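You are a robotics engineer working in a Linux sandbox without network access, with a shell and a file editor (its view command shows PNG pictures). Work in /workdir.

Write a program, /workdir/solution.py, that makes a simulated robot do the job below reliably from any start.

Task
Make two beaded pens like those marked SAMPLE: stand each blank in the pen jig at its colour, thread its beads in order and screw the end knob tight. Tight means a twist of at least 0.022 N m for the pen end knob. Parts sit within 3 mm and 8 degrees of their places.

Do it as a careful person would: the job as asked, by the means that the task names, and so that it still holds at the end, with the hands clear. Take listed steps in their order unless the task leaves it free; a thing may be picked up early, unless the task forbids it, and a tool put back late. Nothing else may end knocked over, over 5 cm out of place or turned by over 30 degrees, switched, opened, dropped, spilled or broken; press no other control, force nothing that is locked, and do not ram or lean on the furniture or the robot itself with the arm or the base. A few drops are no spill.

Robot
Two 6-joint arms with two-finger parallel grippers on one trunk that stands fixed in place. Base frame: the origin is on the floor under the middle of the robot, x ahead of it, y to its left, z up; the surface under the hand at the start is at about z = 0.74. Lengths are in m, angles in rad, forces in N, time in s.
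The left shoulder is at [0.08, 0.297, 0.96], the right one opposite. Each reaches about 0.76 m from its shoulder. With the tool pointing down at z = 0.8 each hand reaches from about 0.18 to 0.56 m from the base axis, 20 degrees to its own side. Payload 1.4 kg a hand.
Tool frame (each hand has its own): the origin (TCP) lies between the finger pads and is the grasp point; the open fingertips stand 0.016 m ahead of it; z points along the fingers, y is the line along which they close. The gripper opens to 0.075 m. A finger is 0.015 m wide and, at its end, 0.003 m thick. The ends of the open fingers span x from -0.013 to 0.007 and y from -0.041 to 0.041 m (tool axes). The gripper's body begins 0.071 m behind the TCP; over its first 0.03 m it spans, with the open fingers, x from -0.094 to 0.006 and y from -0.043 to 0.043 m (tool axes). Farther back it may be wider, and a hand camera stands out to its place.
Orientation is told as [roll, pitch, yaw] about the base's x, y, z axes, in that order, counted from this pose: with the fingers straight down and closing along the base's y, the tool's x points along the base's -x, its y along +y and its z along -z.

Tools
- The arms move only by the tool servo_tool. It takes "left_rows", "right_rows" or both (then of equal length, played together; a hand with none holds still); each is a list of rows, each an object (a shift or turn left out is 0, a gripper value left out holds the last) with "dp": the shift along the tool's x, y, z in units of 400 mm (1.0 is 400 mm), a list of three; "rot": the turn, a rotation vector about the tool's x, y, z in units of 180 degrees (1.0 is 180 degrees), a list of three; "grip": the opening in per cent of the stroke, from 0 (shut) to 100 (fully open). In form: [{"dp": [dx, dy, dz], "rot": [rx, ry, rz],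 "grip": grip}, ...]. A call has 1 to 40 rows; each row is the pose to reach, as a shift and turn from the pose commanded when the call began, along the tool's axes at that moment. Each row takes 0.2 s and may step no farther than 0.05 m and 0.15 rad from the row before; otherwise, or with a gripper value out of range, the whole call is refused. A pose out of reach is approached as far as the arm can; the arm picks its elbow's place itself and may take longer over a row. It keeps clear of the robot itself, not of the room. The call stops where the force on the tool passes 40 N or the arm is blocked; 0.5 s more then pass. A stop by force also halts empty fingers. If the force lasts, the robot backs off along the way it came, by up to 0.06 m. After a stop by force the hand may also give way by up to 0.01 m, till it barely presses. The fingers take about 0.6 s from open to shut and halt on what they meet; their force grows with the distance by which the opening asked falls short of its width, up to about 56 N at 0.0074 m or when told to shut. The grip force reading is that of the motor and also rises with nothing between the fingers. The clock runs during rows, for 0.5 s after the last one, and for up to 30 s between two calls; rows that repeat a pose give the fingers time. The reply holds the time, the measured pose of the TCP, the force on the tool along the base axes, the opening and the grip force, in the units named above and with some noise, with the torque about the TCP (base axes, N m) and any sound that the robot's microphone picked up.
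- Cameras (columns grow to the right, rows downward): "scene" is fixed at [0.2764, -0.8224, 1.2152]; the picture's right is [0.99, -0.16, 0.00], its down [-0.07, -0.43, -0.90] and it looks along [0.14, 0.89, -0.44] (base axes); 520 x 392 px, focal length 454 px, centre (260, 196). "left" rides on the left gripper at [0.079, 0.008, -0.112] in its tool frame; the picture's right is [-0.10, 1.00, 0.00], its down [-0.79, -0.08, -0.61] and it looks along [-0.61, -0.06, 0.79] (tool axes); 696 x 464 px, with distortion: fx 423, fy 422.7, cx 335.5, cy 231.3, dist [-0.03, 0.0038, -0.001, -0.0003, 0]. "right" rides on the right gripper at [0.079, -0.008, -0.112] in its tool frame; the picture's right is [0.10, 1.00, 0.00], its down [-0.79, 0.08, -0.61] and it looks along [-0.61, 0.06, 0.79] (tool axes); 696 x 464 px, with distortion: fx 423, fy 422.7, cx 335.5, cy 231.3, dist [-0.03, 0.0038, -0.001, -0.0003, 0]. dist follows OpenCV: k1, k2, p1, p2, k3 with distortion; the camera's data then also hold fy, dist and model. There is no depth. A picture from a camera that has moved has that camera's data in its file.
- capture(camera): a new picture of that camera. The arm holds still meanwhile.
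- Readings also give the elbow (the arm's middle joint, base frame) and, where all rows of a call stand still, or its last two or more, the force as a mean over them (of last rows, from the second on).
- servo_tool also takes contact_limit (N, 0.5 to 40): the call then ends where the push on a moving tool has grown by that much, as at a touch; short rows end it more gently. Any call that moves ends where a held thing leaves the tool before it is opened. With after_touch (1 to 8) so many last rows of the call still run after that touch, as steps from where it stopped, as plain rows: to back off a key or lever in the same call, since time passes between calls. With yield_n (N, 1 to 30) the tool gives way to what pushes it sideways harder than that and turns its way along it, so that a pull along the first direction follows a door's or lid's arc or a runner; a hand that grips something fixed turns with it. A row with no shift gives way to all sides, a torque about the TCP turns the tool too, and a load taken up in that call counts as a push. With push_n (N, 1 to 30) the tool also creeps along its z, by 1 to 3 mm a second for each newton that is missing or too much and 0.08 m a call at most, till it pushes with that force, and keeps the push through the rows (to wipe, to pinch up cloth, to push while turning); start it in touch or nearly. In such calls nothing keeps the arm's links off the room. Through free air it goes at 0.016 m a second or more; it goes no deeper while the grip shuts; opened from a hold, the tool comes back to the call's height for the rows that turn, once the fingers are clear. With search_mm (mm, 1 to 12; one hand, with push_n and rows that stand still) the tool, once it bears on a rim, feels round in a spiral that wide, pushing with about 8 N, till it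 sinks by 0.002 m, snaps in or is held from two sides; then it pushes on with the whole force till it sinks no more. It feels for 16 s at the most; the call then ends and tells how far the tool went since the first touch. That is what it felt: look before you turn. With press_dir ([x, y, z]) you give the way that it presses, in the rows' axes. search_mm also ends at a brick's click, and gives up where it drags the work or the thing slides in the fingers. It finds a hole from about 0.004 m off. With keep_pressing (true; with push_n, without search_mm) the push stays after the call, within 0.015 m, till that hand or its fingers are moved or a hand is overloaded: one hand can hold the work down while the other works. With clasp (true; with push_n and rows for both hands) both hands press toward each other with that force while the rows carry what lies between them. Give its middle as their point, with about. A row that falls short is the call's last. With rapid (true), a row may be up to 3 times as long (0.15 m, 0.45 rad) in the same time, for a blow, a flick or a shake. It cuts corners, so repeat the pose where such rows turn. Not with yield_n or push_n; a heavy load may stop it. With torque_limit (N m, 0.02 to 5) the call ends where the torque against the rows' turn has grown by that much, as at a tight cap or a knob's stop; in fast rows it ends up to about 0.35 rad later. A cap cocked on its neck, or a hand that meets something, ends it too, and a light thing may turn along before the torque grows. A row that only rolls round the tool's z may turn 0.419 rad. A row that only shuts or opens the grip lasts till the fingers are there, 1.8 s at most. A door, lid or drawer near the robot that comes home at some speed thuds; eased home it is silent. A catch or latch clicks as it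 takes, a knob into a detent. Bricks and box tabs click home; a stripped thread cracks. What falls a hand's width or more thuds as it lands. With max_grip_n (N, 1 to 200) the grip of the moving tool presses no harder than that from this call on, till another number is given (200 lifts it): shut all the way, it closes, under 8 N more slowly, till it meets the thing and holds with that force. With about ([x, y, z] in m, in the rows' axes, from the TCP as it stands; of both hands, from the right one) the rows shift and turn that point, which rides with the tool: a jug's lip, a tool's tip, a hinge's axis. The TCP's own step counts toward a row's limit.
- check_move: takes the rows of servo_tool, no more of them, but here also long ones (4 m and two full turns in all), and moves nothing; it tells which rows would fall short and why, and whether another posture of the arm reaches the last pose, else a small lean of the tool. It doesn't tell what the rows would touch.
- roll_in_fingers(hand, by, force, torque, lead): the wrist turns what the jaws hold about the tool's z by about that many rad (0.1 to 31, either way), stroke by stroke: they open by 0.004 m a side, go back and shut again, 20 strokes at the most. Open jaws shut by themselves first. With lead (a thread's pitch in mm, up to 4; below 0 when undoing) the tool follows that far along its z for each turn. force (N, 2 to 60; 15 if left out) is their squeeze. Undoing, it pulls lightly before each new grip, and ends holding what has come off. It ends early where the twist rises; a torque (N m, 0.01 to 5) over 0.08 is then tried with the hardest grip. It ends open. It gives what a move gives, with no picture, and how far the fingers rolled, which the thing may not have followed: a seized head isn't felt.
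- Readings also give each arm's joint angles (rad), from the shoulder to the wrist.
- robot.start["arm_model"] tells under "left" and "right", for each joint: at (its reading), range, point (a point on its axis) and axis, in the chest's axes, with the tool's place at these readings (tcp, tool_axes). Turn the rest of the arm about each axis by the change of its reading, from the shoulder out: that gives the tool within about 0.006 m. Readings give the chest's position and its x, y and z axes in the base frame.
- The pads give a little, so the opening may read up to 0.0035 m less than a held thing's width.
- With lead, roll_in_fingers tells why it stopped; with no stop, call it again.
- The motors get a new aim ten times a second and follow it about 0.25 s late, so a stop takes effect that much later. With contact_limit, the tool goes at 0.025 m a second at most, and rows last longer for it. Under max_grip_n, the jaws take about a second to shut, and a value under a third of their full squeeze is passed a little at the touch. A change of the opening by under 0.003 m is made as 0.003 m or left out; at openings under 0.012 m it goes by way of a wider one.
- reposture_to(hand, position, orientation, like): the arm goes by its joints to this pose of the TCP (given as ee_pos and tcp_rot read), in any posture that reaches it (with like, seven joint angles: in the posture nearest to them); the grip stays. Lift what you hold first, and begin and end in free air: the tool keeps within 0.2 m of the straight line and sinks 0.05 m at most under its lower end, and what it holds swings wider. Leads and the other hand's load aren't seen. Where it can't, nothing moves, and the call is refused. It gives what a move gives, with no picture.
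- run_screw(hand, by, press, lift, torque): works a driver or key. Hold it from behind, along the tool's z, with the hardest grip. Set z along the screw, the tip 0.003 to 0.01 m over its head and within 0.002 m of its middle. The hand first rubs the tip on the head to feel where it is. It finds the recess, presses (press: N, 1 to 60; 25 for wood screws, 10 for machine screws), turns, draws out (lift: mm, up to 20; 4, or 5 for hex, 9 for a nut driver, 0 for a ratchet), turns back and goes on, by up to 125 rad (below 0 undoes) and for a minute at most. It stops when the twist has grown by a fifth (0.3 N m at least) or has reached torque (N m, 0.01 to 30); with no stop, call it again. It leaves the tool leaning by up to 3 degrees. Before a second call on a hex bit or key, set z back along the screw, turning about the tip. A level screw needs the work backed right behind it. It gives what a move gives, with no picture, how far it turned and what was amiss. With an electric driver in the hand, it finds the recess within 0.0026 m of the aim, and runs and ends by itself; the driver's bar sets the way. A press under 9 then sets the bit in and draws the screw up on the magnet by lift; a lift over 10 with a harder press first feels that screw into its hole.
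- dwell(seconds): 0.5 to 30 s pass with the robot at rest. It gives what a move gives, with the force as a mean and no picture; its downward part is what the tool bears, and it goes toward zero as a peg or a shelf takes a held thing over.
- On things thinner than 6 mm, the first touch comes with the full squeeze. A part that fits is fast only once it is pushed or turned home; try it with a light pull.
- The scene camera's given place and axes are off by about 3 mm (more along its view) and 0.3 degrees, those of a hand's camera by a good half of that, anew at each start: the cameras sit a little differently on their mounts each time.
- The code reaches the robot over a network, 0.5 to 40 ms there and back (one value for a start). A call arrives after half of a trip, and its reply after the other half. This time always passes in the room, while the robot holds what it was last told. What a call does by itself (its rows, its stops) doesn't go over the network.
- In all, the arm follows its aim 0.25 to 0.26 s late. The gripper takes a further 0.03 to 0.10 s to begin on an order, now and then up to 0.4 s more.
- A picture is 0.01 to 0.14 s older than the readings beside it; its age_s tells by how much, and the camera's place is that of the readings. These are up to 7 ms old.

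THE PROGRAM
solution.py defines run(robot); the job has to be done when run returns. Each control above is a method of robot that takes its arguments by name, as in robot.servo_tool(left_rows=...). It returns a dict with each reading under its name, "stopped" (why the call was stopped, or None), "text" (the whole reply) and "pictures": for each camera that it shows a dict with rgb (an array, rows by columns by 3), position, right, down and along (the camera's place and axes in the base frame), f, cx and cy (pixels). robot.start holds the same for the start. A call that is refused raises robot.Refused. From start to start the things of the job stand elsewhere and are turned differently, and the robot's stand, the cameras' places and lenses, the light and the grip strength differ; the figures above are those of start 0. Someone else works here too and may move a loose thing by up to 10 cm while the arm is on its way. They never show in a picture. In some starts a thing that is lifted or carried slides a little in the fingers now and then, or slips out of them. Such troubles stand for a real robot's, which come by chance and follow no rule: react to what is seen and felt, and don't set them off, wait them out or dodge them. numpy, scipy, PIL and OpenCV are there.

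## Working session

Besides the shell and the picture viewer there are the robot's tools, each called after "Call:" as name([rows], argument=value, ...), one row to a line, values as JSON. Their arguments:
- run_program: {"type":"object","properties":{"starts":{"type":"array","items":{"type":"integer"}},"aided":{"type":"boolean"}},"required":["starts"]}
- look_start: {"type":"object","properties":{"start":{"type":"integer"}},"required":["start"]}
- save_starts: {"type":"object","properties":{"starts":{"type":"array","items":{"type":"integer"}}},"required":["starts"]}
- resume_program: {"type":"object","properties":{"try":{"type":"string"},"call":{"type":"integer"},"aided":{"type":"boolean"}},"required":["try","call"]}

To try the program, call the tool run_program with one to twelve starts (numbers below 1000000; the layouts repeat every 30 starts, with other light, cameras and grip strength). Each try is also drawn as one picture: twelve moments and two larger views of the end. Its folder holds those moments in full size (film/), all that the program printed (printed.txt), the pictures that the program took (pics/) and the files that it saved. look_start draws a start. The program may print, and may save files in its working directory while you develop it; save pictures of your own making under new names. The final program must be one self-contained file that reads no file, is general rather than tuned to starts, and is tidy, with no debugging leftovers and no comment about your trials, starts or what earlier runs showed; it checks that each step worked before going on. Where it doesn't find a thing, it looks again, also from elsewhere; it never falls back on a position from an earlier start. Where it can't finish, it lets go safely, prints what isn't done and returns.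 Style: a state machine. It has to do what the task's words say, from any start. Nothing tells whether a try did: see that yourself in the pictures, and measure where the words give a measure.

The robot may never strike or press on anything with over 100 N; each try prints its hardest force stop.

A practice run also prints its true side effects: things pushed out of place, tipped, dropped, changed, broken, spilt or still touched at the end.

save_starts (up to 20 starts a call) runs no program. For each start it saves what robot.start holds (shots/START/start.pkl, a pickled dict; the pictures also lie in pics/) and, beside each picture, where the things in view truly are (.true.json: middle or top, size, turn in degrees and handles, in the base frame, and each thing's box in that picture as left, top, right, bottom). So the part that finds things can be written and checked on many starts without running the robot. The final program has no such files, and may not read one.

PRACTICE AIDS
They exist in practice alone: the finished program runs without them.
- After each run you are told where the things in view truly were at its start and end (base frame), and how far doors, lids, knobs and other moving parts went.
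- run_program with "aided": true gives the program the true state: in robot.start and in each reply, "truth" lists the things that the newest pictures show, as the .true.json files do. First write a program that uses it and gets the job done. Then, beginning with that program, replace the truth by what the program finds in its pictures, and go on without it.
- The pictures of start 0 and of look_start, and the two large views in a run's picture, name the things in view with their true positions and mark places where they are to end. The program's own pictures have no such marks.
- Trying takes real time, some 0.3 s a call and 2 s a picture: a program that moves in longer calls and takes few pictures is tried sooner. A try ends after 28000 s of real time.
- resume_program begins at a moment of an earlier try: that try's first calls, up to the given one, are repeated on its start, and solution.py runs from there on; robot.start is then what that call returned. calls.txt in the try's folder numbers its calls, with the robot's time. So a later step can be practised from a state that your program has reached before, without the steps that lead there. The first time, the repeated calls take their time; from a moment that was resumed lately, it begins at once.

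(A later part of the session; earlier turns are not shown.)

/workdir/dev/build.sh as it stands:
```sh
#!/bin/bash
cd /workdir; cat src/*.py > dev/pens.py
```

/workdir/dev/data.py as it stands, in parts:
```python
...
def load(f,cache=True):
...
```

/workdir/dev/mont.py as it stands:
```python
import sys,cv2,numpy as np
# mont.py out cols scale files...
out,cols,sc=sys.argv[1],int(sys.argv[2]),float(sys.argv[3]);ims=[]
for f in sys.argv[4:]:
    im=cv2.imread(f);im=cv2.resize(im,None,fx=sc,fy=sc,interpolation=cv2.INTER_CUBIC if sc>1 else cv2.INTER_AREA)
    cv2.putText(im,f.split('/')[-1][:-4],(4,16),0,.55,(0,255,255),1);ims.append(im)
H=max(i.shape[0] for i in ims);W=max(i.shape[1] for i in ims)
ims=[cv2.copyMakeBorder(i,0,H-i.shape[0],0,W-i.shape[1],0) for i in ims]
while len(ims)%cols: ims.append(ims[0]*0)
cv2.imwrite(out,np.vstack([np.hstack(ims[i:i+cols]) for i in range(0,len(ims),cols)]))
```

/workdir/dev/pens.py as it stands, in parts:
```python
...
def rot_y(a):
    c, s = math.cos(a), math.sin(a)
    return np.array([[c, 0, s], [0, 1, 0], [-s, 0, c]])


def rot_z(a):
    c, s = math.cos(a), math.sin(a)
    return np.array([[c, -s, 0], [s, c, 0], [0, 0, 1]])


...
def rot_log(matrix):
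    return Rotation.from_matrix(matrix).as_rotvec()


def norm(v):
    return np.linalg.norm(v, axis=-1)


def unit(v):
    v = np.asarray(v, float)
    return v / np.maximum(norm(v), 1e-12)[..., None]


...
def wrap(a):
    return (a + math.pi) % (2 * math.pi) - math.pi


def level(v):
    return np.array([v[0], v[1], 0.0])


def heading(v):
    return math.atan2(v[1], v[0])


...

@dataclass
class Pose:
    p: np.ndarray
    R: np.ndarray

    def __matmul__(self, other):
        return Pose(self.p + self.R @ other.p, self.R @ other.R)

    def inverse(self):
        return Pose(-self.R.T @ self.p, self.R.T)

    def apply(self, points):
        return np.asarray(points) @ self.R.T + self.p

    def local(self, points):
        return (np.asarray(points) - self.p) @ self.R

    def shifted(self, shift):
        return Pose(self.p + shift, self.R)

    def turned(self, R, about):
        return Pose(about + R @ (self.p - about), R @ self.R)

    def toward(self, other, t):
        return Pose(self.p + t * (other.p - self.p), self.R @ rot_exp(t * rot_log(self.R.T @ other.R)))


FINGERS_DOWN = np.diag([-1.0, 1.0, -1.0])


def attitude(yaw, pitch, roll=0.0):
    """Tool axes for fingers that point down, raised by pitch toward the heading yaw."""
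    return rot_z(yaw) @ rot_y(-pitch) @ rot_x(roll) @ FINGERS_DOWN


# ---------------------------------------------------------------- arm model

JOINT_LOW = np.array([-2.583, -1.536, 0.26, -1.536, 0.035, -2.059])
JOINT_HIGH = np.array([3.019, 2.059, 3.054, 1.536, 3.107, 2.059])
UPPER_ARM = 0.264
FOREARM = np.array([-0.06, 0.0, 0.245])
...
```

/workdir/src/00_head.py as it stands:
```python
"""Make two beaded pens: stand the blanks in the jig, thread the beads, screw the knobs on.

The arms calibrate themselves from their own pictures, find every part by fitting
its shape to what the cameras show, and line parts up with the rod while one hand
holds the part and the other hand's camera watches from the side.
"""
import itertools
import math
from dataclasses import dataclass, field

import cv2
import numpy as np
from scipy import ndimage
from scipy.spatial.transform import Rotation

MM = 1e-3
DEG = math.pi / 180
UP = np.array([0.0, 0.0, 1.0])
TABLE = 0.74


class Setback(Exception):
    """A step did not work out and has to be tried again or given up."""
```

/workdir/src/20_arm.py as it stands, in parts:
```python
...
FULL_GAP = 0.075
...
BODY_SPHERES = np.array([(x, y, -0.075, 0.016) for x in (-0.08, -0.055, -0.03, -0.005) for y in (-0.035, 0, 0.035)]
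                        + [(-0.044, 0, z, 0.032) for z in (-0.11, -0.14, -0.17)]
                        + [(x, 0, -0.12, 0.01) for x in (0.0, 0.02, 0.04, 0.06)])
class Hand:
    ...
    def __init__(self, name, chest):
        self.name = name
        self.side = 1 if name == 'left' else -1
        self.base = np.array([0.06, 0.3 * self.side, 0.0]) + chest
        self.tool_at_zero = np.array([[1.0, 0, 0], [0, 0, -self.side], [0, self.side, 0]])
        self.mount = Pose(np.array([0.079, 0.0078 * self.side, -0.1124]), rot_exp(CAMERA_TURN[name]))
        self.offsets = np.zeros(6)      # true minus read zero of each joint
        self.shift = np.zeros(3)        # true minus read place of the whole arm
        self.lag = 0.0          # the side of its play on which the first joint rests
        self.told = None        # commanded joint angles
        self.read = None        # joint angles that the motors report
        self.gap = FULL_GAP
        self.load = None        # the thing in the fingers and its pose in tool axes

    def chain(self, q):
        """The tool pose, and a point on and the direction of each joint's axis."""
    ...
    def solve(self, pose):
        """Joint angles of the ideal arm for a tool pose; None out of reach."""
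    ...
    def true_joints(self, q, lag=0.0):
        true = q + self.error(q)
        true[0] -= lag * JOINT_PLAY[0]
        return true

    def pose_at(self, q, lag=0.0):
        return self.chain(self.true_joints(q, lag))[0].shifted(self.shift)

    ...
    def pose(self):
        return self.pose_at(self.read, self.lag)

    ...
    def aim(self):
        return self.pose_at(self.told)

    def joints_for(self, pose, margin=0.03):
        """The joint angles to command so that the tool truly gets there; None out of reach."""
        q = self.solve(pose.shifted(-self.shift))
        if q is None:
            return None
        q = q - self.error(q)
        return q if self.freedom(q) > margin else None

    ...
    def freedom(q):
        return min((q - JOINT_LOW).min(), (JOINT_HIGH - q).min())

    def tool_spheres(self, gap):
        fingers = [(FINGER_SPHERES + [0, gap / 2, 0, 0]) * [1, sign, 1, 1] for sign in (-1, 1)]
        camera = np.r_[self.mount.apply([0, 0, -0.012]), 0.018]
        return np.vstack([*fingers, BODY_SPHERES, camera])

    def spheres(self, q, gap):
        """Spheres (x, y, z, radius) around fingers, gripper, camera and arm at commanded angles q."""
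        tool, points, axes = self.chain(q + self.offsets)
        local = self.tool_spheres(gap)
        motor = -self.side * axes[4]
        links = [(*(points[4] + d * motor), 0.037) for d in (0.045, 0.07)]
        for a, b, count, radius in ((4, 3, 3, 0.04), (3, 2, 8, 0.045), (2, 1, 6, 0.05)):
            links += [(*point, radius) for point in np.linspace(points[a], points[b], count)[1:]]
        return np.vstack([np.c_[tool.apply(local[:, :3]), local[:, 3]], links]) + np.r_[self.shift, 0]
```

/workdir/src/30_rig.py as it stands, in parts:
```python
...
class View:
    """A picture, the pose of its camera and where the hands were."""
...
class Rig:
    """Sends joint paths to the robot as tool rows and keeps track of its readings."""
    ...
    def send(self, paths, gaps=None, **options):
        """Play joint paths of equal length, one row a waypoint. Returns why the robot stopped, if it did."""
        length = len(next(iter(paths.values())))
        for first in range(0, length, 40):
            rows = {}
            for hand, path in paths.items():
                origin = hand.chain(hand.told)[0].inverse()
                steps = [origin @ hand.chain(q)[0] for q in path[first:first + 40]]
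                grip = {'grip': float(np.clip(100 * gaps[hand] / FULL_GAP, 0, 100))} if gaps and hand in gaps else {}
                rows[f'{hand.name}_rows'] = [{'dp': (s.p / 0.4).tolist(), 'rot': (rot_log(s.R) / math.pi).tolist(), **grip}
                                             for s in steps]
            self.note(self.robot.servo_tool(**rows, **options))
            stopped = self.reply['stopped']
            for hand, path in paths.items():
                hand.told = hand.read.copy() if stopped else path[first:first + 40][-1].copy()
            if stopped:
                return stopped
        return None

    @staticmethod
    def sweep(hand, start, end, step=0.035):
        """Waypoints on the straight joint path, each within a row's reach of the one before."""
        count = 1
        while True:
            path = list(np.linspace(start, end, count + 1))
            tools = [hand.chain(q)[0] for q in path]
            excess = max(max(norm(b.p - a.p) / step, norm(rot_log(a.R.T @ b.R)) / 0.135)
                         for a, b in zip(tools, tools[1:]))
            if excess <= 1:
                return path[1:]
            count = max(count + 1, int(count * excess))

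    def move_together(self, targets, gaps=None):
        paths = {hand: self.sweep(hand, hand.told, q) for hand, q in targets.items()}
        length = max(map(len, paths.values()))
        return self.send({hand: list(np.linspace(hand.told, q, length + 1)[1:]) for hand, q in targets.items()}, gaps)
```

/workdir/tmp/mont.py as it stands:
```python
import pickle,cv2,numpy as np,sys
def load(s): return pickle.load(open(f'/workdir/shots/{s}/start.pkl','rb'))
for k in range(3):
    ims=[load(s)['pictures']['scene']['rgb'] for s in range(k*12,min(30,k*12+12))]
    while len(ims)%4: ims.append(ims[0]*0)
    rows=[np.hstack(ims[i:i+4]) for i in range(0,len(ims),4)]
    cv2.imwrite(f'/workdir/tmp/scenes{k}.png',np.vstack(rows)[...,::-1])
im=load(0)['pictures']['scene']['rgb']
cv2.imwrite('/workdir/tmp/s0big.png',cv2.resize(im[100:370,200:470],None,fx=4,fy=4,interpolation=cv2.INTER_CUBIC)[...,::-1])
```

View /workdir/tmp/a.png

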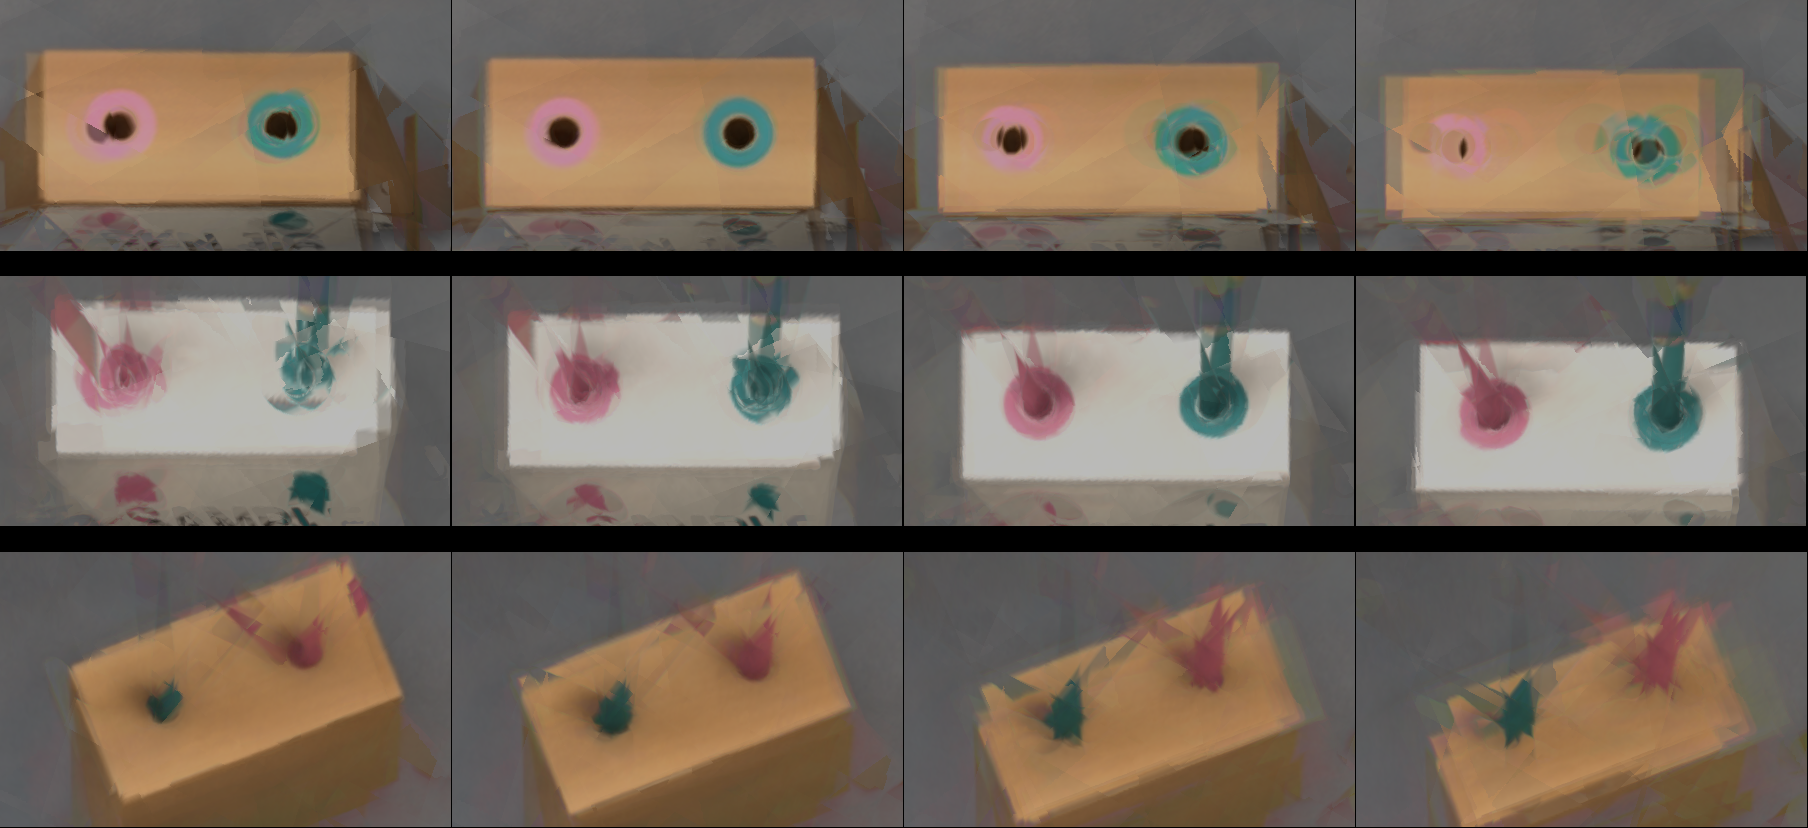

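```bash
cd /workdir; python - <<'E'
p='src/20_arm.py';s=open(p).read()
s=s.replace("""        self.load = None        # the thing in the fingers and its pose in tool axes
""","""        self.load = np.zeros((0, 4))    # spheres, in tool axes, around what the fingers hold
""")
s=s.replace("return np.vstack([*fingers, BODY_SPHERES, camera])","return np.vstack([*fingers, BODY_SPHERES, camera, self.load])")
s=s.replace("""        tool, points, axes = self.chain(q + self.offsets)
        local""","""        tool, points, axes = self.chain(self.true_joints(q))
        local""")
s+='''
@dataclass
class Solid:
    """An upright box, grown sideways by a radius; with no length and width it is a cylinder."""
    x: float
    y: float
    low: float
    high: float
    radius: float = 0.0
    length: float = 0.0
    width: float = 0.0
    yaw: float = 0.0


class Space:
    """The table and the solids on it."""

    def __init__(self, solids=()):
        rows = [(s.x, s.y, s.low, s.high, s.radius, s.length / 2, s.width / 2, s.yaw) for s in solids]
        self.solids = np.array(rows).reshape(-1, 8)

    def distances(self, spheres):
        """How far each sphere is from each solid."""
        x, y, low, high, radius, length, width, yaw = self.solids.T
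        dx, dy, z = spheres[:, :1] - x, spheres[:, 1:2] - y, spheres[:, 2:3]
        along, across = abs(dx * np.cos(yaw) + dy * np.sin(yaw)) - length, abs(dy * np.cos(yaw) - dx * np.sin(yaw)) - width
        side = np.hypot(np.maximum(along, 0), np.maximum(across, 0)) + np.minimum(np.maximum(along, across), 0) - radius
        over = np.maximum(z - high, low - z)
        return np.hypot(np.maximum(side, 0), np.maximum(over, 0)) + np.minimum(np.maximum(side, over), 0) - spheres[:, 3:]

    def clearance(self, spheres, table=True):
        floor = (spheres[:, 2] - spheres[:, 3]).min() - TABLE if table else 1.0
        return min(floor, self.distances(spheres).min(initial=1.0))


def separation(a, b):
    """The smallest gap between two sets of spheres."""
    return (cdist(a[:, :3], b[:, :3]) - a[:, 3:] - b[:, 3]).min()

'''
open(p,'w').write(s)
p='src/00_head.py';s=open(p).read()
s=s.replace("from scipy.spatial.transform","from scipy.spatial.distance import cdist\nfrom scipy.spatial.transform")
open(p,'w').write(s)
p='src/30_rig.py';s=open(p).read()
s=s.rstrip()+'''

    def route(self, hand, goal, space, gap):
        """Corners of a joint path to goal that keeps clear of the solids and of the other arm; None if there is none."""
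        other = self.other(hand)
        theirs = other.spheres(other.told, other.gap)

        def room(q):
            spheres = hand.spheres(q, gap)
            return min(space.clearance(spheres), separation(spheres, theirs) - 0.008)

        ends = [(hand.pose_at(q), room(q)) for q in (hand.told, goal)]

        def free(a, b):
            for q in self.sweep(hand, a, b, 0.008):
                tcp = hand.pose_at(q).p
                if room(q) < min(0.02, *(left - MM + 0.2 * norm(tcp - end.p) for end, left in ends)):
                    return False
            return True

        corners = [hand.told, goal, hand.rest, hand.solve(Pose(np.array([0.4, 0.25 * hand.side, 1.05]), attitude(0, 0.8)))]
        for (end, _), rise, back in itertools.product(ends, (0, 0.05, 0.12, 0.23), (0, 0.06, 0.14)):
            q = hand.joints_for(end.shifted(rise * UP - back * unit(level(end.p - hand.base))))
            if q is not None and rise + back and room(q) > 0.008:
                corners.append(q)
        places = np.array([np.r_[hand.pose_at(q).p, 0.1 * q] for q in corners])
        cost = cdist(places, places) + 0.05
        checked = set()
        while True:
            before = shortest_path(cost, indices=0, return_predecessors=True)[1]
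            if before[1] < 0:
                return None
            way = [1]
            while way[0]:
                way.insert(0, before[way[0]])
            legs = [leg for leg in zip(way, way[1:]) if leg not in checked]
            blocked = next((leg for leg in legs if not free(corners[leg[0]], corners[leg[1]]) or checked.add(leg)), None)
            if blocked is None:
                return [corners[k] for k in way[1:]]
            cost[blocked] = cost[blocked[::-1]] = np.inf

    def travel(self, hand, goal, space, gap=None):
        corners = self.route(hand, goal, space, max(hand.gap, gap or 0))
        if corners is None:
            raise Setback(f'no free way for the {hand.name} hand')
        path = []
        for start, end in zip([hand.told] + corners, corners):
            path += self.sweep(hand, start, end) + [end]
        stopped = self.send({hand: path}, None if gap is None else {hand: gap})
        if stopped:
            raise Setback(f'the {hand.name} hand was stopped: {stopped}')

    def line(self, hand, start, end, step):
        """Joint waypoints that take the tool straight from one pose to another."""
        count = max(1, math.ceil(max(norm(end.p - start.p) / step, norm(rot_log(start.R.T @ end.R)) / 0.1)))
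        path = [hand.joints_for(start.toward(end, t), 0.0) for t in np.linspace(0, 1, count + 1)[1:]]
        if any(q is None for q in path):
            raise Setback(f'out of reach for the {hand.name} hand')
        return path

    def glide(self, hand, *poses, step=0.01, gap=None, **options):
        path = []
        for start, end in zip((hand.aim,) + poses, poses):
            path += self.line(hand, start, end, step)
        return self.send({hand: path}, None if gap is None else {hand: gap}, **options)

    def grip(self, hand, gap, **options):
        self.send({hand: [hand.told]}, {hand: gap}, **options)

'''
open(p,'w').write(s)
p='src/20_arm.py';s=open(p).read()
s=s.replace("""        self.gap = FULL_GAP
""","""        self.gap = FULL_GAP
        self.rest = self.solve(Pose(np.array([0.29, 0.33 * self.side, 1.0]), attitude(0, 0.3)))
""")
open(p,'w').write(s)
p='src/00_head.py';s=open(p).read()
s=s.replace("from scipy.spatial.distance","from scipy.sparse.csgraph import shortest_path\nfrom scipy.spatial.distance")
open(p,'w').write(s)
E
dev/build.sh
cat > dev/xp.py <<'E'
import sys,pickle,os;sys.path.insert(0,'/workdir/dev')
from data import *
def setup(robot,calib,state=None):
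    rig=Rig(robot)
    for h,(m,o,t) in zip(rig.hands,pickle.load(open(calib,'rb'))): h.mount,h.offsets,h.shift=m,o,t
    if state:
        for h,(q,l) in zip(rig.hands,pickle.load(open(state,'rb'))): h.told=q;h.load=l
    return rig
def save(rig): pickle.dump([(h.told,h.load) for h in rig.hands],open('state.pkl','wb'))
def solids0():
    S=[Solid(.497,-.04,.74,.79,0,.06,.13),Solid(.647,-.21,.74,.785,0,.06,.13),Solid(.647,-.175,.74,.922,.012),Solid(.647,-.245,.74,.922,.012),
       Solid(.617,.176,.74,.78,0,.12,.055,-69*DEG),Solid(.405,.174,.74,.771,0,.18,.095,-85*DEG),Solid(.48,-.25,.74,.765,0,.18,.095,-90*DEG)]
    return S
def pen(x,y): return [Solid(x,y,.74,.835,.007),Solid(x,y,.74,.92,.002)]
def watch(rig,h,target,space,near=None,dist=.16,elev=(15,25,35),prefer=None):
    """pose of h so that its camera looks at target"""
    o=rig.other(h);theirs=o.spheres(o.told if near is None else near,o.gap);best=None
    for az in np.arange(-180,180,10)*DEG:
        for el in elev:
          for off in(0.1,.25):
            d=np.array([np.cos(az)*np.cos(el*DEG),np.sin(az)*np.cos(el*DEG),-np.sin(el*DEG)])
            R=attitude(az,(90-37.7-el)*DEG+off);P=Pose(target-d*dist-R@h.mount.p,R);q=h.joints_for(P,.08)
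            if q is None:continue
            S=h.spheres(q,.075);c=min(space.clearance(S),separation(S,theirs)-.01)
            if c<.012:continue
            sc=abs(np.sin(az-prefer))+min(c,.03)*5-el*.005
            if best is None or sc>best[0]:best=(sc,q,az/DEG,el,c)
    print('watch',None if best is None else best[2:]);return None if best is None else best[1]
VIEWS=[]
def snap(rig,h,tag):
    r=rig.robot.capture(camera=h.name);v=View(r['pictures'][h.name],h.name,rig.hands);v.tag=tag;v.truth=r.get('truth');VIEWS.append(v)
    cv2.imwrite(f'{len(VIEWS):02d}_{tag}.png',v.rgb[::-1,::-1,::-1]);pickle.dump(VIEWS,open('views.pkl','wb'));return v
def tr(v,name):
    return [(t['centre'],t['tilt'],t['yaw'],t['foot_top_z']) for t in v.truth if name in t['name']]
def st(rig,h,tag=''):
    r=rig.reply;print(tag,'pos',h.pose.p*1000,'err',(h.pose.p-h.aim.p)*1000,'F',r[h.name+'_contact_force'],'T',r[h.name+'_wrist_torque'],'gap',h.gap,r[h.name+'_grip_force'],r['stopped'] or '',r.get('sound') or '')
E
cat > solution.py <<'E'
import sys;sys.path.insert(0,'/workdir/dev')
from xp import *
def run(robot):
    rig=setup(robot,'/workdir/runs/010_start0/calib.pkl');L,R=rig.hands
    B=np.array([.628,.148,.817]);H=np.array([.497,-.005,.79])
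    space=Space(solids0()+pen(.606,.204));full=Space(solids0()+pen(.606,.204)+pen(.628,.148))
    rig.travel(R,R.rest,full)
    A=attitude(-20*DEG,60*DEG);G=Pose(B-A[:,2]*.004,A);pre=G.shifted(-.05*unit(level(A[:,2]))+.01*UP)
    print(space.clearance(L.spheres(L.joints_for(G),.04)))
    rig.travel(L,L.joints_for(pre),full,.04);v=snap(rig,L,'pre');st(rig,L,'pre')
    rig.glide(L,G);st(rig,L,'at');v=snap(rig,L,'at')
    rig.grip(L,0,max_grip_n=25);st(rig,L,'grip');v=snap(rig,L,'grip');print(tr(v,'pink pen'))
    print(rig.reply['text'])
    rig.glide(L,G.shifted(.075*UP),step=.005);st(rig,L,'lift');v=snap(rig,L,'lift');print(tr(v,'pink pen'),tr(v,'teal pen'))
    A=attitude(-30*DEG,60*DEG);P=Pose(H+(.817-.745+.012)*UP-A[:,2]*.004,A)
    rig.glide(L,P.shifted(.02*UP),step=.02);rig.glide(L,P);st(rig,L,'over');v=snap(rig,L,'over');print(tr(v,'pink pen'))
    q=watch(rig,R,H+.015*UP,space,prefer=-30*DEG,dist=.19);rig.travel(R,q,space);v=snap(rig,R,'side');print(tr(v,'pink pen'))
    for k in range(1):
        s=rig.glide(L,P.shifted(-.06*UP),step=.004,contact_limit=8);st(rig,L,'down');print(rig.reply['text']);v=snap(rig,R,'side');print(tr(v,'pink pen'))
    save(rig)
E
```

```text
(no output)
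```

Call:
run_program(starts=[0], aided=true)

```text
start 0: the program ran to its end; ended at 26 s after 16 calls; force stops 0; side effects: pen blank pink is still touched; picture: runs/012_start0/film.png
truly, at the start (base frame, m): pink pen blank middle [0.628, 0.148, 0.827], turned -69.0 degrees; cream ball bead middle [0.507, -0.273, 0.756], turned -90.0 degrees; gold spacer bead middle [0.331, -0.286, 0.744], turned -99.0 degrees; red book bead middle [0.427, 0.199, 0.759], turned -85.0 degrees; gold spacer bead middle [0.435, -0.091, 0.744], turned 151.0 degrees; pink ball bead middle [0.433, 0.034, 0.748], turned 176.0 degrees; teal pen blank middle [0.606, 0.204, 0.827], turned -69.0 degrees; purple cube bead middle [0.431, 0.153, 0.755], turned -85.0 degrees; yellow daisy bead middle [0.397, -0.357, 0.745], turned 22.0 degrees; white barrel bead middle [0.39, -0.192, 0.75], turned 99.0 degrees; gold spacer bead middle [0.447, -0.168, 0.752], turned 131.0 degrees; green ball bead middle [0.623, 0.038, 0.748], turned 132.0 degrees; pen end knob middle [0.423, 0.244, 0.756], turned -85.0 degrees; pen end knob middle [0.383, 0.149, 0.756], turned -85.0 degrees; blue ball bead middle [0.375, 0.24, 0.756], turned -85.0 degrees; bead board middle [0.405, 0.174, 0.746], turned -85.0 degrees
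truly, at the end (base frame, m): pink pen blank middle [0.497, -0.005, 0.828], turned -84.0 degrees; cream ball bead middle [0.507, -0.273, 0.756], turned -90.0 degrees; gold spacer bead middle [0.331, -0.286, 0.744], turned -99.0 degrees; red book bead middle [0.427, 0.199, 0.759], turned -85.0 degrees; gold spacer bead middle [0.435, -0.091, 0.744], turned 151.0 degrees; pink ball bead middle [0.433, 0.034, 0.748], turned 176.0 degrees; teal pen blank middle [0.605, 0.205, 0.827], turned -71.0 degrees; purple cube bead middle [0.431, 0.153, 0.755], turned -85.0 degrees; yellow daisy bead middle [0.397, -0.357, 0.745], turned 22.0 degrees; white barrel bead middle [0.39, -0.192, 0.75], turned 99.0 degrees; gold spacer bead middle [0.447, -0.168, 0.752], turned 131.0 degrees; green ball bead middle [0.623, 0.038, 0.748], turned 132.0 degrees; pen end knob middle [0.383, 0.149, 0.756], turned -85.0 degrees; bead board middle [0.405, 0.174, 0.746], turned -85.0 degrees; bead board middle [0.483, -0.25, 0.746], turned -90.0 degrees; pen blank holder middle [0.614, 0.177, 0.76], turned -71.0 degrees
rce: [-1.17, 0.47, 0.79]
left_wrist_torque: [0.0, -0.01, -0.01]
left_finger_gap: 0.011
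left_grip_force: 24.9
left_joint angles: [0.23, 0.782, 0.0, 1.77, -0.499, 1.456, -0.017]
left_elbow: [0.26, 0.253, 1.147]
right_ee_pos: [0.2894, -0.3309, 1.0004]
right_tcp_rot: [-0.005, -0.295, -0.002]
right_contact_force: [1.3, 0.0, 0.4]
right_mean force: [0.95, 0.6, 0.91]
right_wrist_torque: [-0.04, 0.02, -0.07]
right_finger_gap: 0.075
right_grip_force: 0.1
right_joint angles: [-0.134, -0.257, 0.0, 1.957, 1.148, 1.538, -0.127]
right_elbow: [0.0131, -0.2939, 1.2152]
left joints allow a turn about the tool's z of: [1.92, -2.094]
chest position: [0.0001, -0.0001, 0.96]
chest axes: [[1.0, 0.0, 0.0], [0.0, 1.0, 0.0], [0.0, 0.0, 1.0]]
lift pos [623.17 150.2  886.72] err [-1.54  0.99 -7.23] F [2.4, -0.4, -2.0] T [-0.03, -0.07, -0.03] gap 0.011 24.6  
[([0.626, 0.149, 0.893], 1, -70.0, [0.811, 0.975])] [([0.605, 0.205, 0.827], 0, -71.0, [0.745, 0.909])]
over pos [495.49  -3.21 878.26] err [1.51 0.   2.32] F [0.3, 0.0, 2.8] T [0.05, 0.08, -0.02] gap 0.0108 24.8  
[([0.497, -0.005, 0.884], 1, -84.0, [0.802, 0.966])]
watch (np.float64(110.0), 15, np.float64(0.012062839006996092))
[([0.497, -0.005, 0.884], 1, -84.0, [0.802, 0.966])]
down pos [494.74  -3.24 822.3 ] err [0.58 0.82 0.  ] F [0.2, 0.8, 0.3] T [0.05, 0.0, 0.02] gap 0.0108 24.8 stopped in row 15 (left hand): the force on the tool changed by as much as was asked; the commanded pose now lies on the row's line, as far along as the tool got 
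time: 25.5
left_ee_pos: [0.4921, -0.0069, 0.828]
left_tcp_rot: [-0.091, -1.082, -0.438]
left_contact_force: [0.2, 0.8, 0.3]
left_wrist_torque: [0.05, 0.0, 0.02]
left_finger_gap: 0.0108
left_grip_force: 24.8
left_joint angles: [0.637, 0.634, 0.0, 2.049, -0.623, 1.656, 0.094]
left_elbow: [0.2019, 0.1951, 1.1728]
right_ee_pos: [0.5057, -0.0496, 0.85]
right_tcp_rot: [-0.089, -0.878, 2.025]
right_contact_force: [-1.2, 0.4, -0.3]
right_wrist_torque: [-0.02, 0.05, 0.01]
right_finger_gap: 0.075
right_grip_force: 0.1
right_joint angles: [0.314, 1.066, 0.0, 0.838, 1.264, 0.689, -1.682]
right_elbow: [0.2992, -0.2218, 1.087]
left joints allow a turn about the tool's z of: [2.094, -1.92]
chest position: [0.0001, -0.0001, 0.96]
chest axes: [[1.0, 0.0, 0.0], [0.0, 1.0, 0.0], [0.0, 0.0, 1.0]]
stopped in row 15 (left hand): the force on the tool changed by as much as was asked; the commanded pose now lies on the row's line, as far along as the tool got
[([0.497, -0.005, 0.828], 1, -84.0, [0.746, 0.91])]
```

```bash
cd /workdir; head -8 runs/012_start0/printed.txt; ls runs/012_start0; cat runs/012_start0/calls.txt | cut -c1-150; python dev/mont.py tmp/a.png 3 .9 runs/012_start0/0[1-7]_*.png
```

```text
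-0.008308769683563724
pre pos [579.51 169.22 831.86] err [1.8  2.9  2.93] F [-0.1, -0.3, 0.5] T [0.03, -0.02, 0.03] gap 0.04 0.1  
at pos [624.55 150.62 821.18] err [-0.15  1.4   2.25] F [-2.4, 1.0, -0.6] T [0.01, -0.11, -0.02] gap 0.04 0.1  
grip pos [625.09 150.44 819.93] err [0.39 1.23 1.  ] F [-1.4, 0.0, 0.9] T [0.0, -0.01, -0.01] gap 0.011 24.9  
[([0.628, 0.149, 0.827], 0, -70.0, [0.745, 0.909])]
time: 9.9
left_ee_pos: [0.624, 0.1485, 0.8272]
left_tcp_rot: [-0.08, -1.091, -0.271]
01_pre.png
02_at.png
03_grip.png
04_lift.png
05_over.png
06_side.png
07_side.png
calls.txt
film
film.png
pics
printed.txt
solution.py
state.pkl
views.pkl
1 2.4 s servo_tool
2 6.0 s servo_tool
3 6.0 s capture
4 7.7 s servo_tool
5 7.8 s capture
6 9.9 s servo_tool
7 9.9 s capture
8 13.7 s servo_tool
9 13.7 s capture
10 16.4 s servo_tool
11 17.3 s servo_tool
12 17.4 s capture
13 21.6 s servo_tool
14 21.6 s capture
15 25.5 s servo_tool
16 25.5 s capture
```

View /workdir/tmp/a.png

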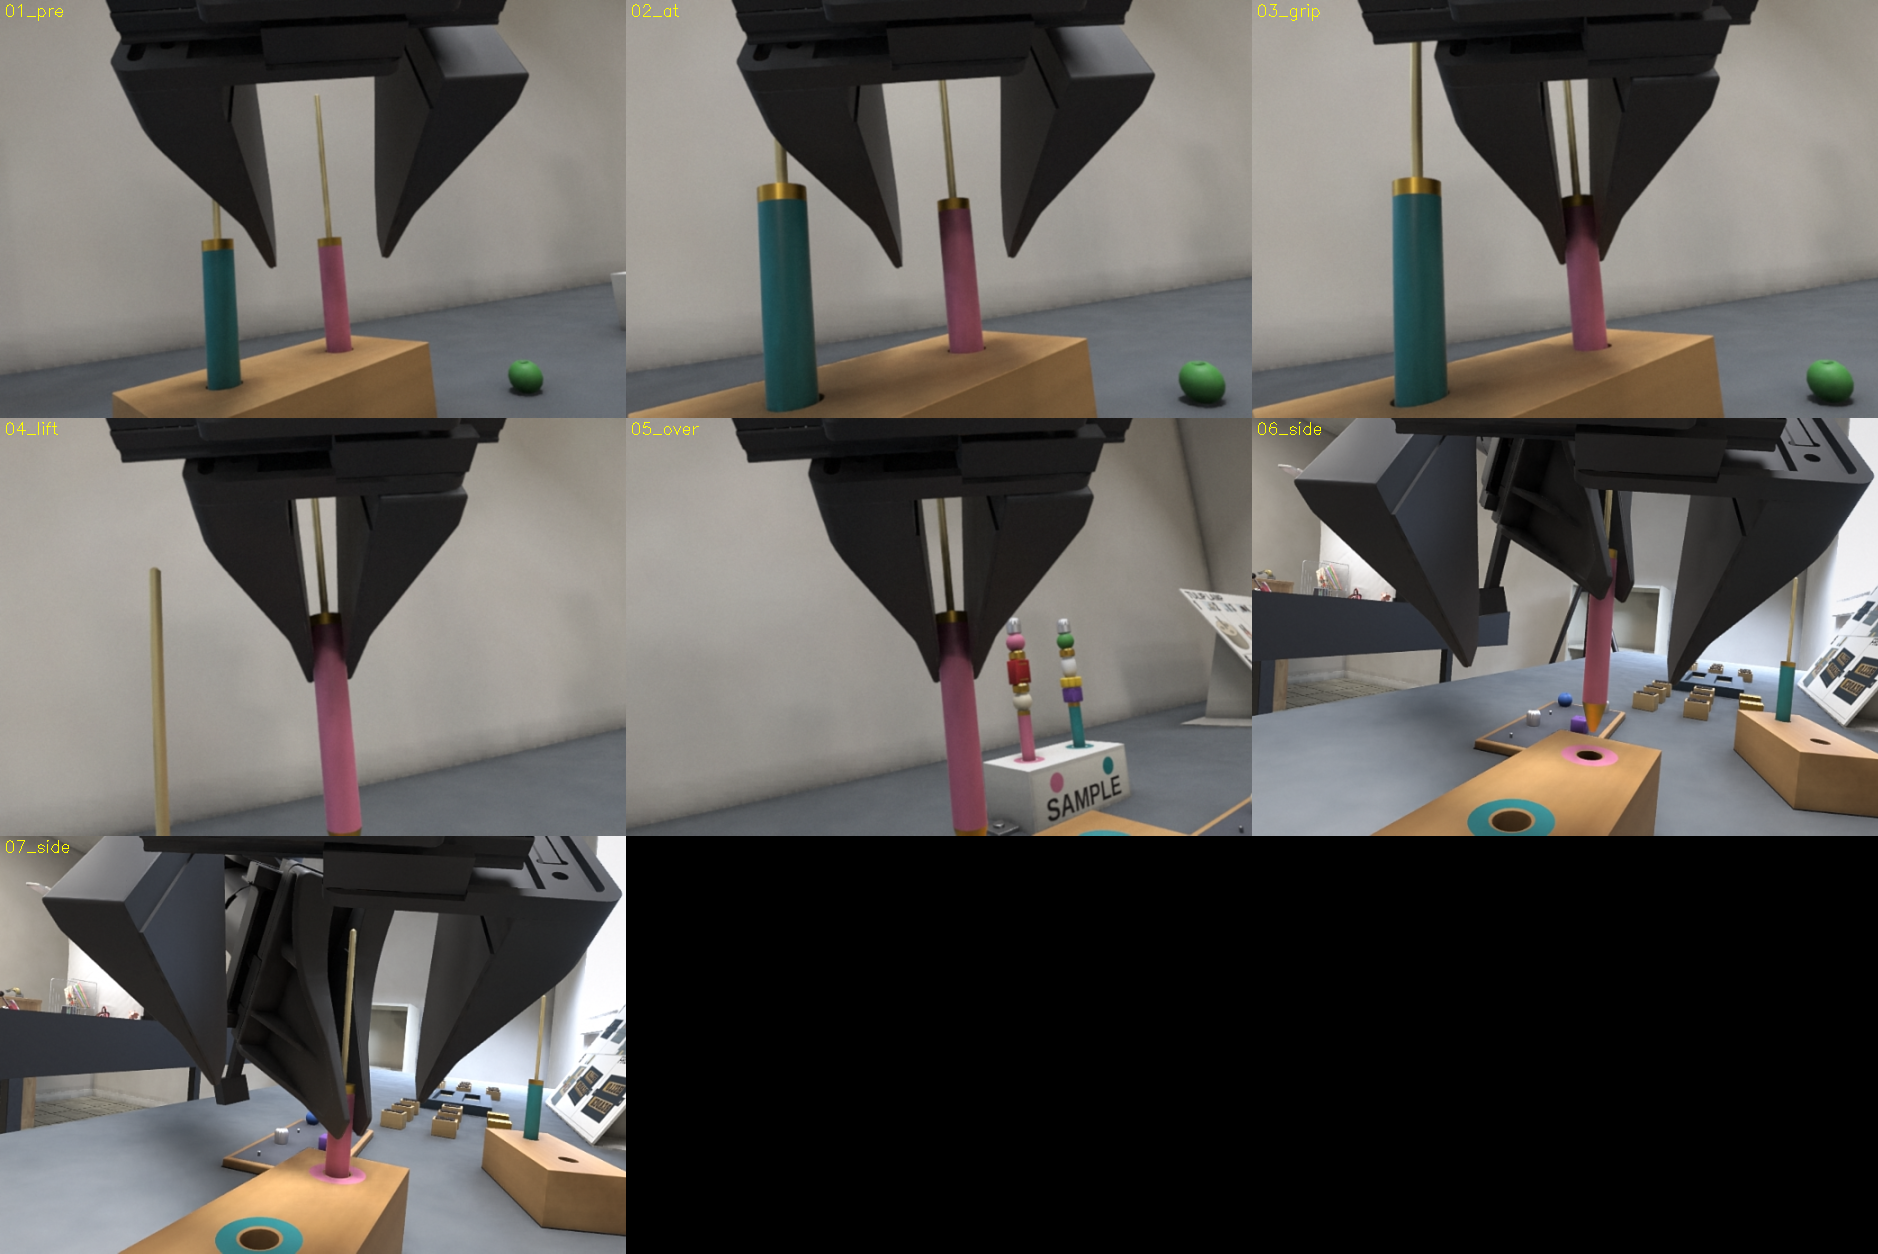

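```bash
cd /workdir; python - <<'E'
p='src/30_rig.py';s=open(p).read()
s=s.replace("""                hand.told = hand.read.copy() if stopped else path[first:first + 40][-1].copy()
""","""                played = [hand.told] + path[first:first + 40]
                hand.told = self.progress(hand, played) if stopped else played[-1].copy()
""")
s=s.replace("""    @staticmethod
    def sweep(""","""    @staticmethod
    def progress(hand, path):
        \"\"\"The point of a joint path at which a stopped hand stands.\"\"\"
        fine = np.concatenate([np.linspace(a, b, 25) for a, b in zip(path, path[1:])])
        here = hand.chain(hand.read)[0].p
        return min(fine, key=lambda q: norm(hand.chain(q)[0].p - here) + 0.01 * norm(q - hand.read))

    @staticmethod
    def sweep(""")
open(p,'w').write(s)
E
dev/build.sh
cat >> dev/xp.py <<'E'
def where(v,name,near):
    c=[t for t in v.truth if name in t['name']]
    return min(c,key=lambda t:norm(np.array(t['centre'])-near)) if c else None
def pick(rig,h,c,yaw,pitch,width,space,local=(0.001,0,.009),force=15):
    A=attitude(yaw*DEG,pitch*DEG);G=Pose(np.array(c)-A@local,A);gap=width+.014
    print('clear',Space().clearance(h.spheres(h.joints_for(G),gap)))
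    rig.travel(h,h.joints_for(G.shifted(.045*UP)),space,gap);snap(rig,h,'above')
    rig.glide(h,G.shifted(.012*UP));e=h.pose.p-h.aim.p;e[2]=0;snap(rig,h,'near')
    rig.glide(h,G.shifted(-e),step=.004);st(rig,h,'at');snap(rig,h,'at')
    rig.grip(h,0,max_grip_n=force);st(rig,h,'grip')
    rig.glide(h,G.shifted(.05*UP));v=snap(rig,h,'lifted');return v
def thread(rig,h,name,hh,tip,yaw,pitch,space,off=(0,0),depth=.03,local=(0.001,0,.009),release=True):
    o=rig.other(h);A=attitude(yaw*DEG,pitch*DEG);goal=tip+(hh+.004)*UP+np.r_[off,0];P=Pose(goal-A@local,A)
    rig.travel(h,h.joints_for(P.shifted(.025*UP)),space)
    q=watch(rig,o,tip,space,near=h.joints_for(P),prefer=yaw*DEG,dist=.21)
    rig.travel(o,q,space)
    for k in range(5):
        rig.glide(h,P.shifted(.015*UP),P.shifted(.015*UP),P,step=.008);v=snap(rig,h,'own');w=snap(rig,o,'side');t=where(v,name,goal) or where(w,name,goal)
        e=np.array(t['centre'])-goal;print('off',e*1000,t['tilt'],h.pose.local(t['centre'])*1000)
        if norm(e[:2])<.0008:break
        P=P.shifted(-e*.8)
    rig.glide(h,P.shifted(-.012*UP),step=.002,contact_limit=5);st(rig,h,'in');v=snap(rig,h,'own');w=snap(rig,o,'side');print(tr(w,name),tr(w,'pink pen'))
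    if not release: return P
    rig.glide(h,P.shifted(-depth*UP),step=.004,contact_limit=5);st(rig,h,'deep');w=snap(rig,o,'side');print(tr(w,name),tr(w,'pink pen'))
    rig.grip(h,h.gap+.014);w=snap(rig,o,'side');print(tr(w,name),tr(w,'pink pen'))
    rig.glide(h,h.aim.shifted(-.04*unit(level(A[:,2]))+.01*UP))
E
cat > solution.py <<'E'
import sys;sys.path.insert(0,'/workdir/dev')
from xp import *
def run(robot):
    rig=setup(robot,'/workdir/runs/010_start0/calib.pkl','/workdir/runs/012_start0/state.pkl');L,R=rig.hands
    space=Space(solids0()+pen(.606,.204)+pen(.497,-.005));tip=np.array([.497,-.005,.910])
    rig.grip(L,.03);rig.glide(L,L.aim.shifted(-.05*unit(level(L.aim.R[:,2]))));v=snap(rig,L,'left');print(tr(v,'pink pen'))
    rig.travel(R,R.rest,space);rig.travel(L,L.rest,space,.075)
    pick(rig,R,(.507,-.273,.756),5,30,.018,space);thread(rig,R,'cream',.008,tip,30,30,space)
    rig.travel(L,L.rest,space)
    pick(rig,R,(.331,-.286,.744),5,25,.016,space,local=(0.002,0,.0118));thread(rig,R,'gold',.004,tip,30,25,space,local=(0.002,0,.0118))
    save(rig)
E
```

```text
(no output)
```

Call:
resume_program(try="012_start0", call=15, aided=true)

```text
start 0: the program crashed; ended at 48 s after 15 calls; force stops 0; side effects: bead cream1 is still touched; picture: runs/013_start0/film.png
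truly, at the start (base frame, m): pink pen blank middle [0.628, 0.148, 0.827], turned -69.0 degrees; cream ball bead middle [0.507, -0.273, 0.756], turned -90.0 degrees; gold spacer bead middle [0.331, -0.286, 0.744], turned -99.0 degrees; red book bead middle [0.427, 0.199, 0.759], turned -85.0 degrees; gold spacer bead middle [0.435, -0.091, 0.744], turned 151.0 degrees; pink ball bead middle [0.433, 0.034, 0.748], turned 176.0 degrees; teal pen blank middle [0.606, 0.204, 0.827], turned -69.0 degrees; purple cube bead middle [0.431, 0.153, 0.755], turned -85.0 degrees; yellow daisy bead middle [0.397, -0.357, 0.745], turned 22.0 degrees; white barrel bead middle [0.39, -0.192, 0.75], turned 99.0 degrees; gold spacer bead middle [0.447, -0.168, 0.752], turned 131.0 degrees; green ball bead middle [0.623, 0.038, 0.748], turned 132.0 degrees; pen end knob middle [0.423, 0.244, 0.756], turned -85.0 degrees; pen end knob middle [0.383, 0.149, 0.756], turned -85.0 degrees; blue ball bead middle [0.375, 0.24, 0.756], turned -85.0 degrees; bead board middle [0.405, 0.174, 0.746], turned -85.0 degrees
truly, at the end (base frame, m): pink pen blank middle [0.497, -0.005, 0.828], turned -84.0 degrees; cream ball bead middle [0.496, -0.004, 0.944], turned -65.0 degrees; gold spacer bead middle [0.331, -0.286, 0.744], turned -99.0 degrees; red book bead middle [0.427, 0.199, 0.759], turned -85.0 degrees; gold spacer bead middle [0.435, -0.091, 0.744], turned 151.0 degrees; pink ball bead middle [0.433, 0.034, 0.748], turned 176.0 degrees; teal pen blank middle [0.605, 0.205, 0.827], turned -71.0 degrees; purple cube bead middle [0.431, 0.153, 0.755], turned -85.0 degrees; yellow daisy bead middle [0.397, -0.357, 0.745], turned 22.0 degrees; white barrel bead middle [0.39, -0.192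, 0.75], turned 99.0 degrees; gold spacer bead middle [0.447, -0.168, 0.752], turned 131.0 degrees; green ball bead middle [0.623, 0.038, 0.748], turned 132.0 degrees; pen end knob middle [0.383, 0.149, 0.756], turned -85.0 degrees; blue ball bead middle [0.375, 0.24, 0.756], turned -85.0 degrees; bead board middle [0.405, 0.174, 0.746], turned -85.0 degrees; pen blank holder middle [0.614, 0.177, 0.76], turned -71.0 degrees
[([0.497, -0.005, 0.828], 1, -84.0, [0.746, 0.91])]
clear 0.008289323740865773
at pos [ 503.49 -272.78  769.63] err [1.08 0.95 5.37] F [0.0, 0.0, 2.1] T [0.01, 0.05, -0.05] gap 0.0316 0.1  
grip pos [ 503.06 -272.57  769.08] err [0.65 1.16 4.82] F [0.0, -0.1, -0.3] T [0.02, 0.01, 0.04] gap 0.0168 14.0  
watch None
Traceback (most recent call last):
  File "solution.py", line 8, in run
    pick(rig,R,(.507,-.273,.756),5,30,.018,space);thread(rig,R,'cream',.008,tip,30,30,space)
                                                  ~~~~~~^^^^^^^^^^^^^^^^^^^^^^^^^^^^^^^^^^^^
  File "/workdir/dev/xp.py", line 52, in thread
    rig.travel(o,q,space)
    ~~~~~~~~~~^^^^^^^^^^^
  File "/workdir/dev/pens.py", line 512, in travel
    corners = self.route(hand, goal, space, max(hand.gap, gap or 0))
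  File "/workdir/dev/pens.py", line 481, in route
    ends = [(hand.pose_at(q), room(q)) for q in (hand.told, goal)]
             ~~~~~~~~~~~~^^^
  File "/workdir/dev/pens.py", line 240, in pose_at
    return self.chain(self.true_joints(q, lag))[0].shifted(self.shift)
                      ~~~~~~~~~~~~~~~~^^^^^^^^
  File "/workdir/dev/pens.py", line 235, in true_joints
    true = q + self.error(q)
               ~~~~~~~~~~^^^
  File "/workdir/dev/pens.py", line 224, in error
    tool, points, axes = self.chain(q)
                         ~~~~~~~~~~^^^
  File "/workdir/dev/pens.py", line 190, in chain
    plane = rot_z(-self.side * q[0])
                               ~^^^
TypeError: 'NoneType' object is not subscriptable
```

```bash
cd /workdir; cat >> src/30_rig.py <<'E'
    def viewpoints(self, hand, target, space, merit, ranges, slopes, other_at=None, spare=0.025):
        """Joint angles from which the hand's camera sees target, the best by merit(sight line, range) first."""
        other = self.other(hand)
        theirs = other.spheres(other.told if other_at is None else other_at, other.gap)
        options = []
        for bearing, slope, reach in itertools.product(np.arange(0, 360, 12) * DEG, slopes, ranges):
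            sight = attitude(bearing, math.pi / 2 - slope)
            for raised, lean in itertools.product((0.03, 0.2, 0.35), (0, -0.45, 0.45)):
                R = sight @ rot_z(lean) @ rot_y(raised + math.asin(hand.mount.R[0, 2]) * -1)
                pose = Pose(target - reach * sight[:, 2] - R @ hand.mount.p, R)
                q = hand.solve(pose)
                if q is not None and hand.freedom(q) > 0.12:
                    worth = merit(sight[:, 2], reach) - 0.1 * abs(lean) - 0.3 * abs(raised - 0.2) - 0.03 * norm(q - hand.told)
                    options.append((worth, pose, sight[:, 2], reach))
        for _, pose, sight, reach in sorted(options, key=lambda option: -option[0]):
            q = hand.joints_for(pose)
            if q is None:
                continue
            spheres = hand.spheres(q, FULL_GAP)
            beam = np.array([(*(target - d * sight), 0.004 + 0.03 * d) for d in np.arange(spare, reach, 0.008)])
            if (min(space.clearance(spheres), separation(spheres, theirs) - 0.012) > 0.015
                    and min(space.clearance(beam, False), separation(beam, theirs)) > 0):
                yield q

E
dev/build.sh; cat > tmp/v1.py <<'E'
import sys;sys.path.insert(0,'/workdir/dev')
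from xp import *
import time
s=pickle.load(open('shots/0/start.pkl','rb'))
class Fake: start=s
rig=Rig(Fake);L,R=rig.hands
for hole in [(.497,-.005),(.497,-.075),(.54,-.19),(.54,.1),(.49,.1),(.49,-.19)]:
  tip=np.r_[hole,.91];space=Space(solids0()[:1]+pen(*hole))
  for h in rig.hands:
    o=rig.other(h);yaw=heading(tip-h.base)
    for pitch in range(20,70,5):
        A=attitude(yaw,pitch*DEG);q=h.joints_for(Pose(tip+.03*UP-A[:,2]*.009,A),.08)
        if q is not None:break
    q=h.joints_for(Pose(tip+.012*UP-A[:,2]*.009,A));h.gap=.018
    t=time.time();g=rig.viewpoints(o,tip,space,lambda d,r:abs(np.cross(d,unit(level(A[:,2])))[2])-2*r,(.17,.21,.26,.32),np.radians([5,15,28]),q);qo=next(g,None);h.gap=.075
    if qo is None: print(hole,h.name,pitch,None);continue
    cam=o.pose_at(qo)@o.mount;d=tip-cam.p;l=cam.local(tip)
    print(hole,h.name,'pitch',pitch,'rel az %.0f el %.0f range %.2f'%(wrap(heading(d)-yaw)/DEG,-np.degrees(np.arcsin(unit(d)[2])),norm(d)),l[:2]/l[2]*423+[335,231],qo/DEG,'%.2f'%(time.time()-t))
E
python tmp/v1.py
```

```text
(0.497, -0.005) left pitch 25 rel az 95 el 5 range 0.26 [303.26 314.18] [ 21.72  15.62 111.23  22.49  68.45 -32.55] 0.20
(0.497, -0.005) right pitch 25 rel az -94 el 5 range 0.26 [366.98 314.15] [ 23.18  16.29 110.41  22.13  69.17 -31.19] 0.19
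(0.497, -0.075) left pitch 35 rel az 89 el 5 range 0.26 [303.26 314.19] [ 16.21   6.34 122.99  18.04  71.78 -26.63] 0.20
(0.497, -0.075) right pitch 20 rel az -87 el 5 range 0.26 [366.97 314.16] [ 32.51  22.4  102.34  21.39  74.08 -22.82] 0.16
(0.54, -0.19) left pitch 55 rel az 94 el 5 range 0.26 [303.25 314.16] [ -4.44  14.09 112.41  28.75  61.99 -46.45] 0.20
(0.54, -0.19) right pitch 20 rel az -85 el 5 range 0.26 [366.98 314.15] [ 36.91  51.24  54.36  42.47  70.05 -29.61] 0.08
(0.54, 0.1) left pitch 20 rel az 95 el 5 range 0.26 [303.25 314.17] [ 28.08  38.85  75.73  36.72  65.72 -37.92] 0.13
(0.54, 0.1) right pitch 45 rel az -88 el 5 range 0.26 [366.98 314.15] [ 10.33  13.93 113.47  21.73  68.74 -31.98] 0.17
(0.49, 0.1) left pitch 20 rel az 85 el 5 range 0.26 [303.27 314.2 ] [ 36.03  23.96 100.21  21.19  76.03 -19.78] 0.16
(0.49, 0.1) right pitch 35 rel az -91 el 5 range 0.26 [366.97 314.15] [ 12.03   3.85 125.55  19.22  69.6  -30.42] 0.19
(0.49, -0.19) left pitch 50 rel az 97 el 5 range 0.26 [303.25 314.16] [ -5.18   4.   124.39  27.28  61.69 -47.22] 0.21
(0.49, -0.19) right pitch 20 rel az -86 el 5 range 0.26 [366.98 314.16] [ 40.51  40.11  74.19  32.76  71.93 -26.36] 0.10
```

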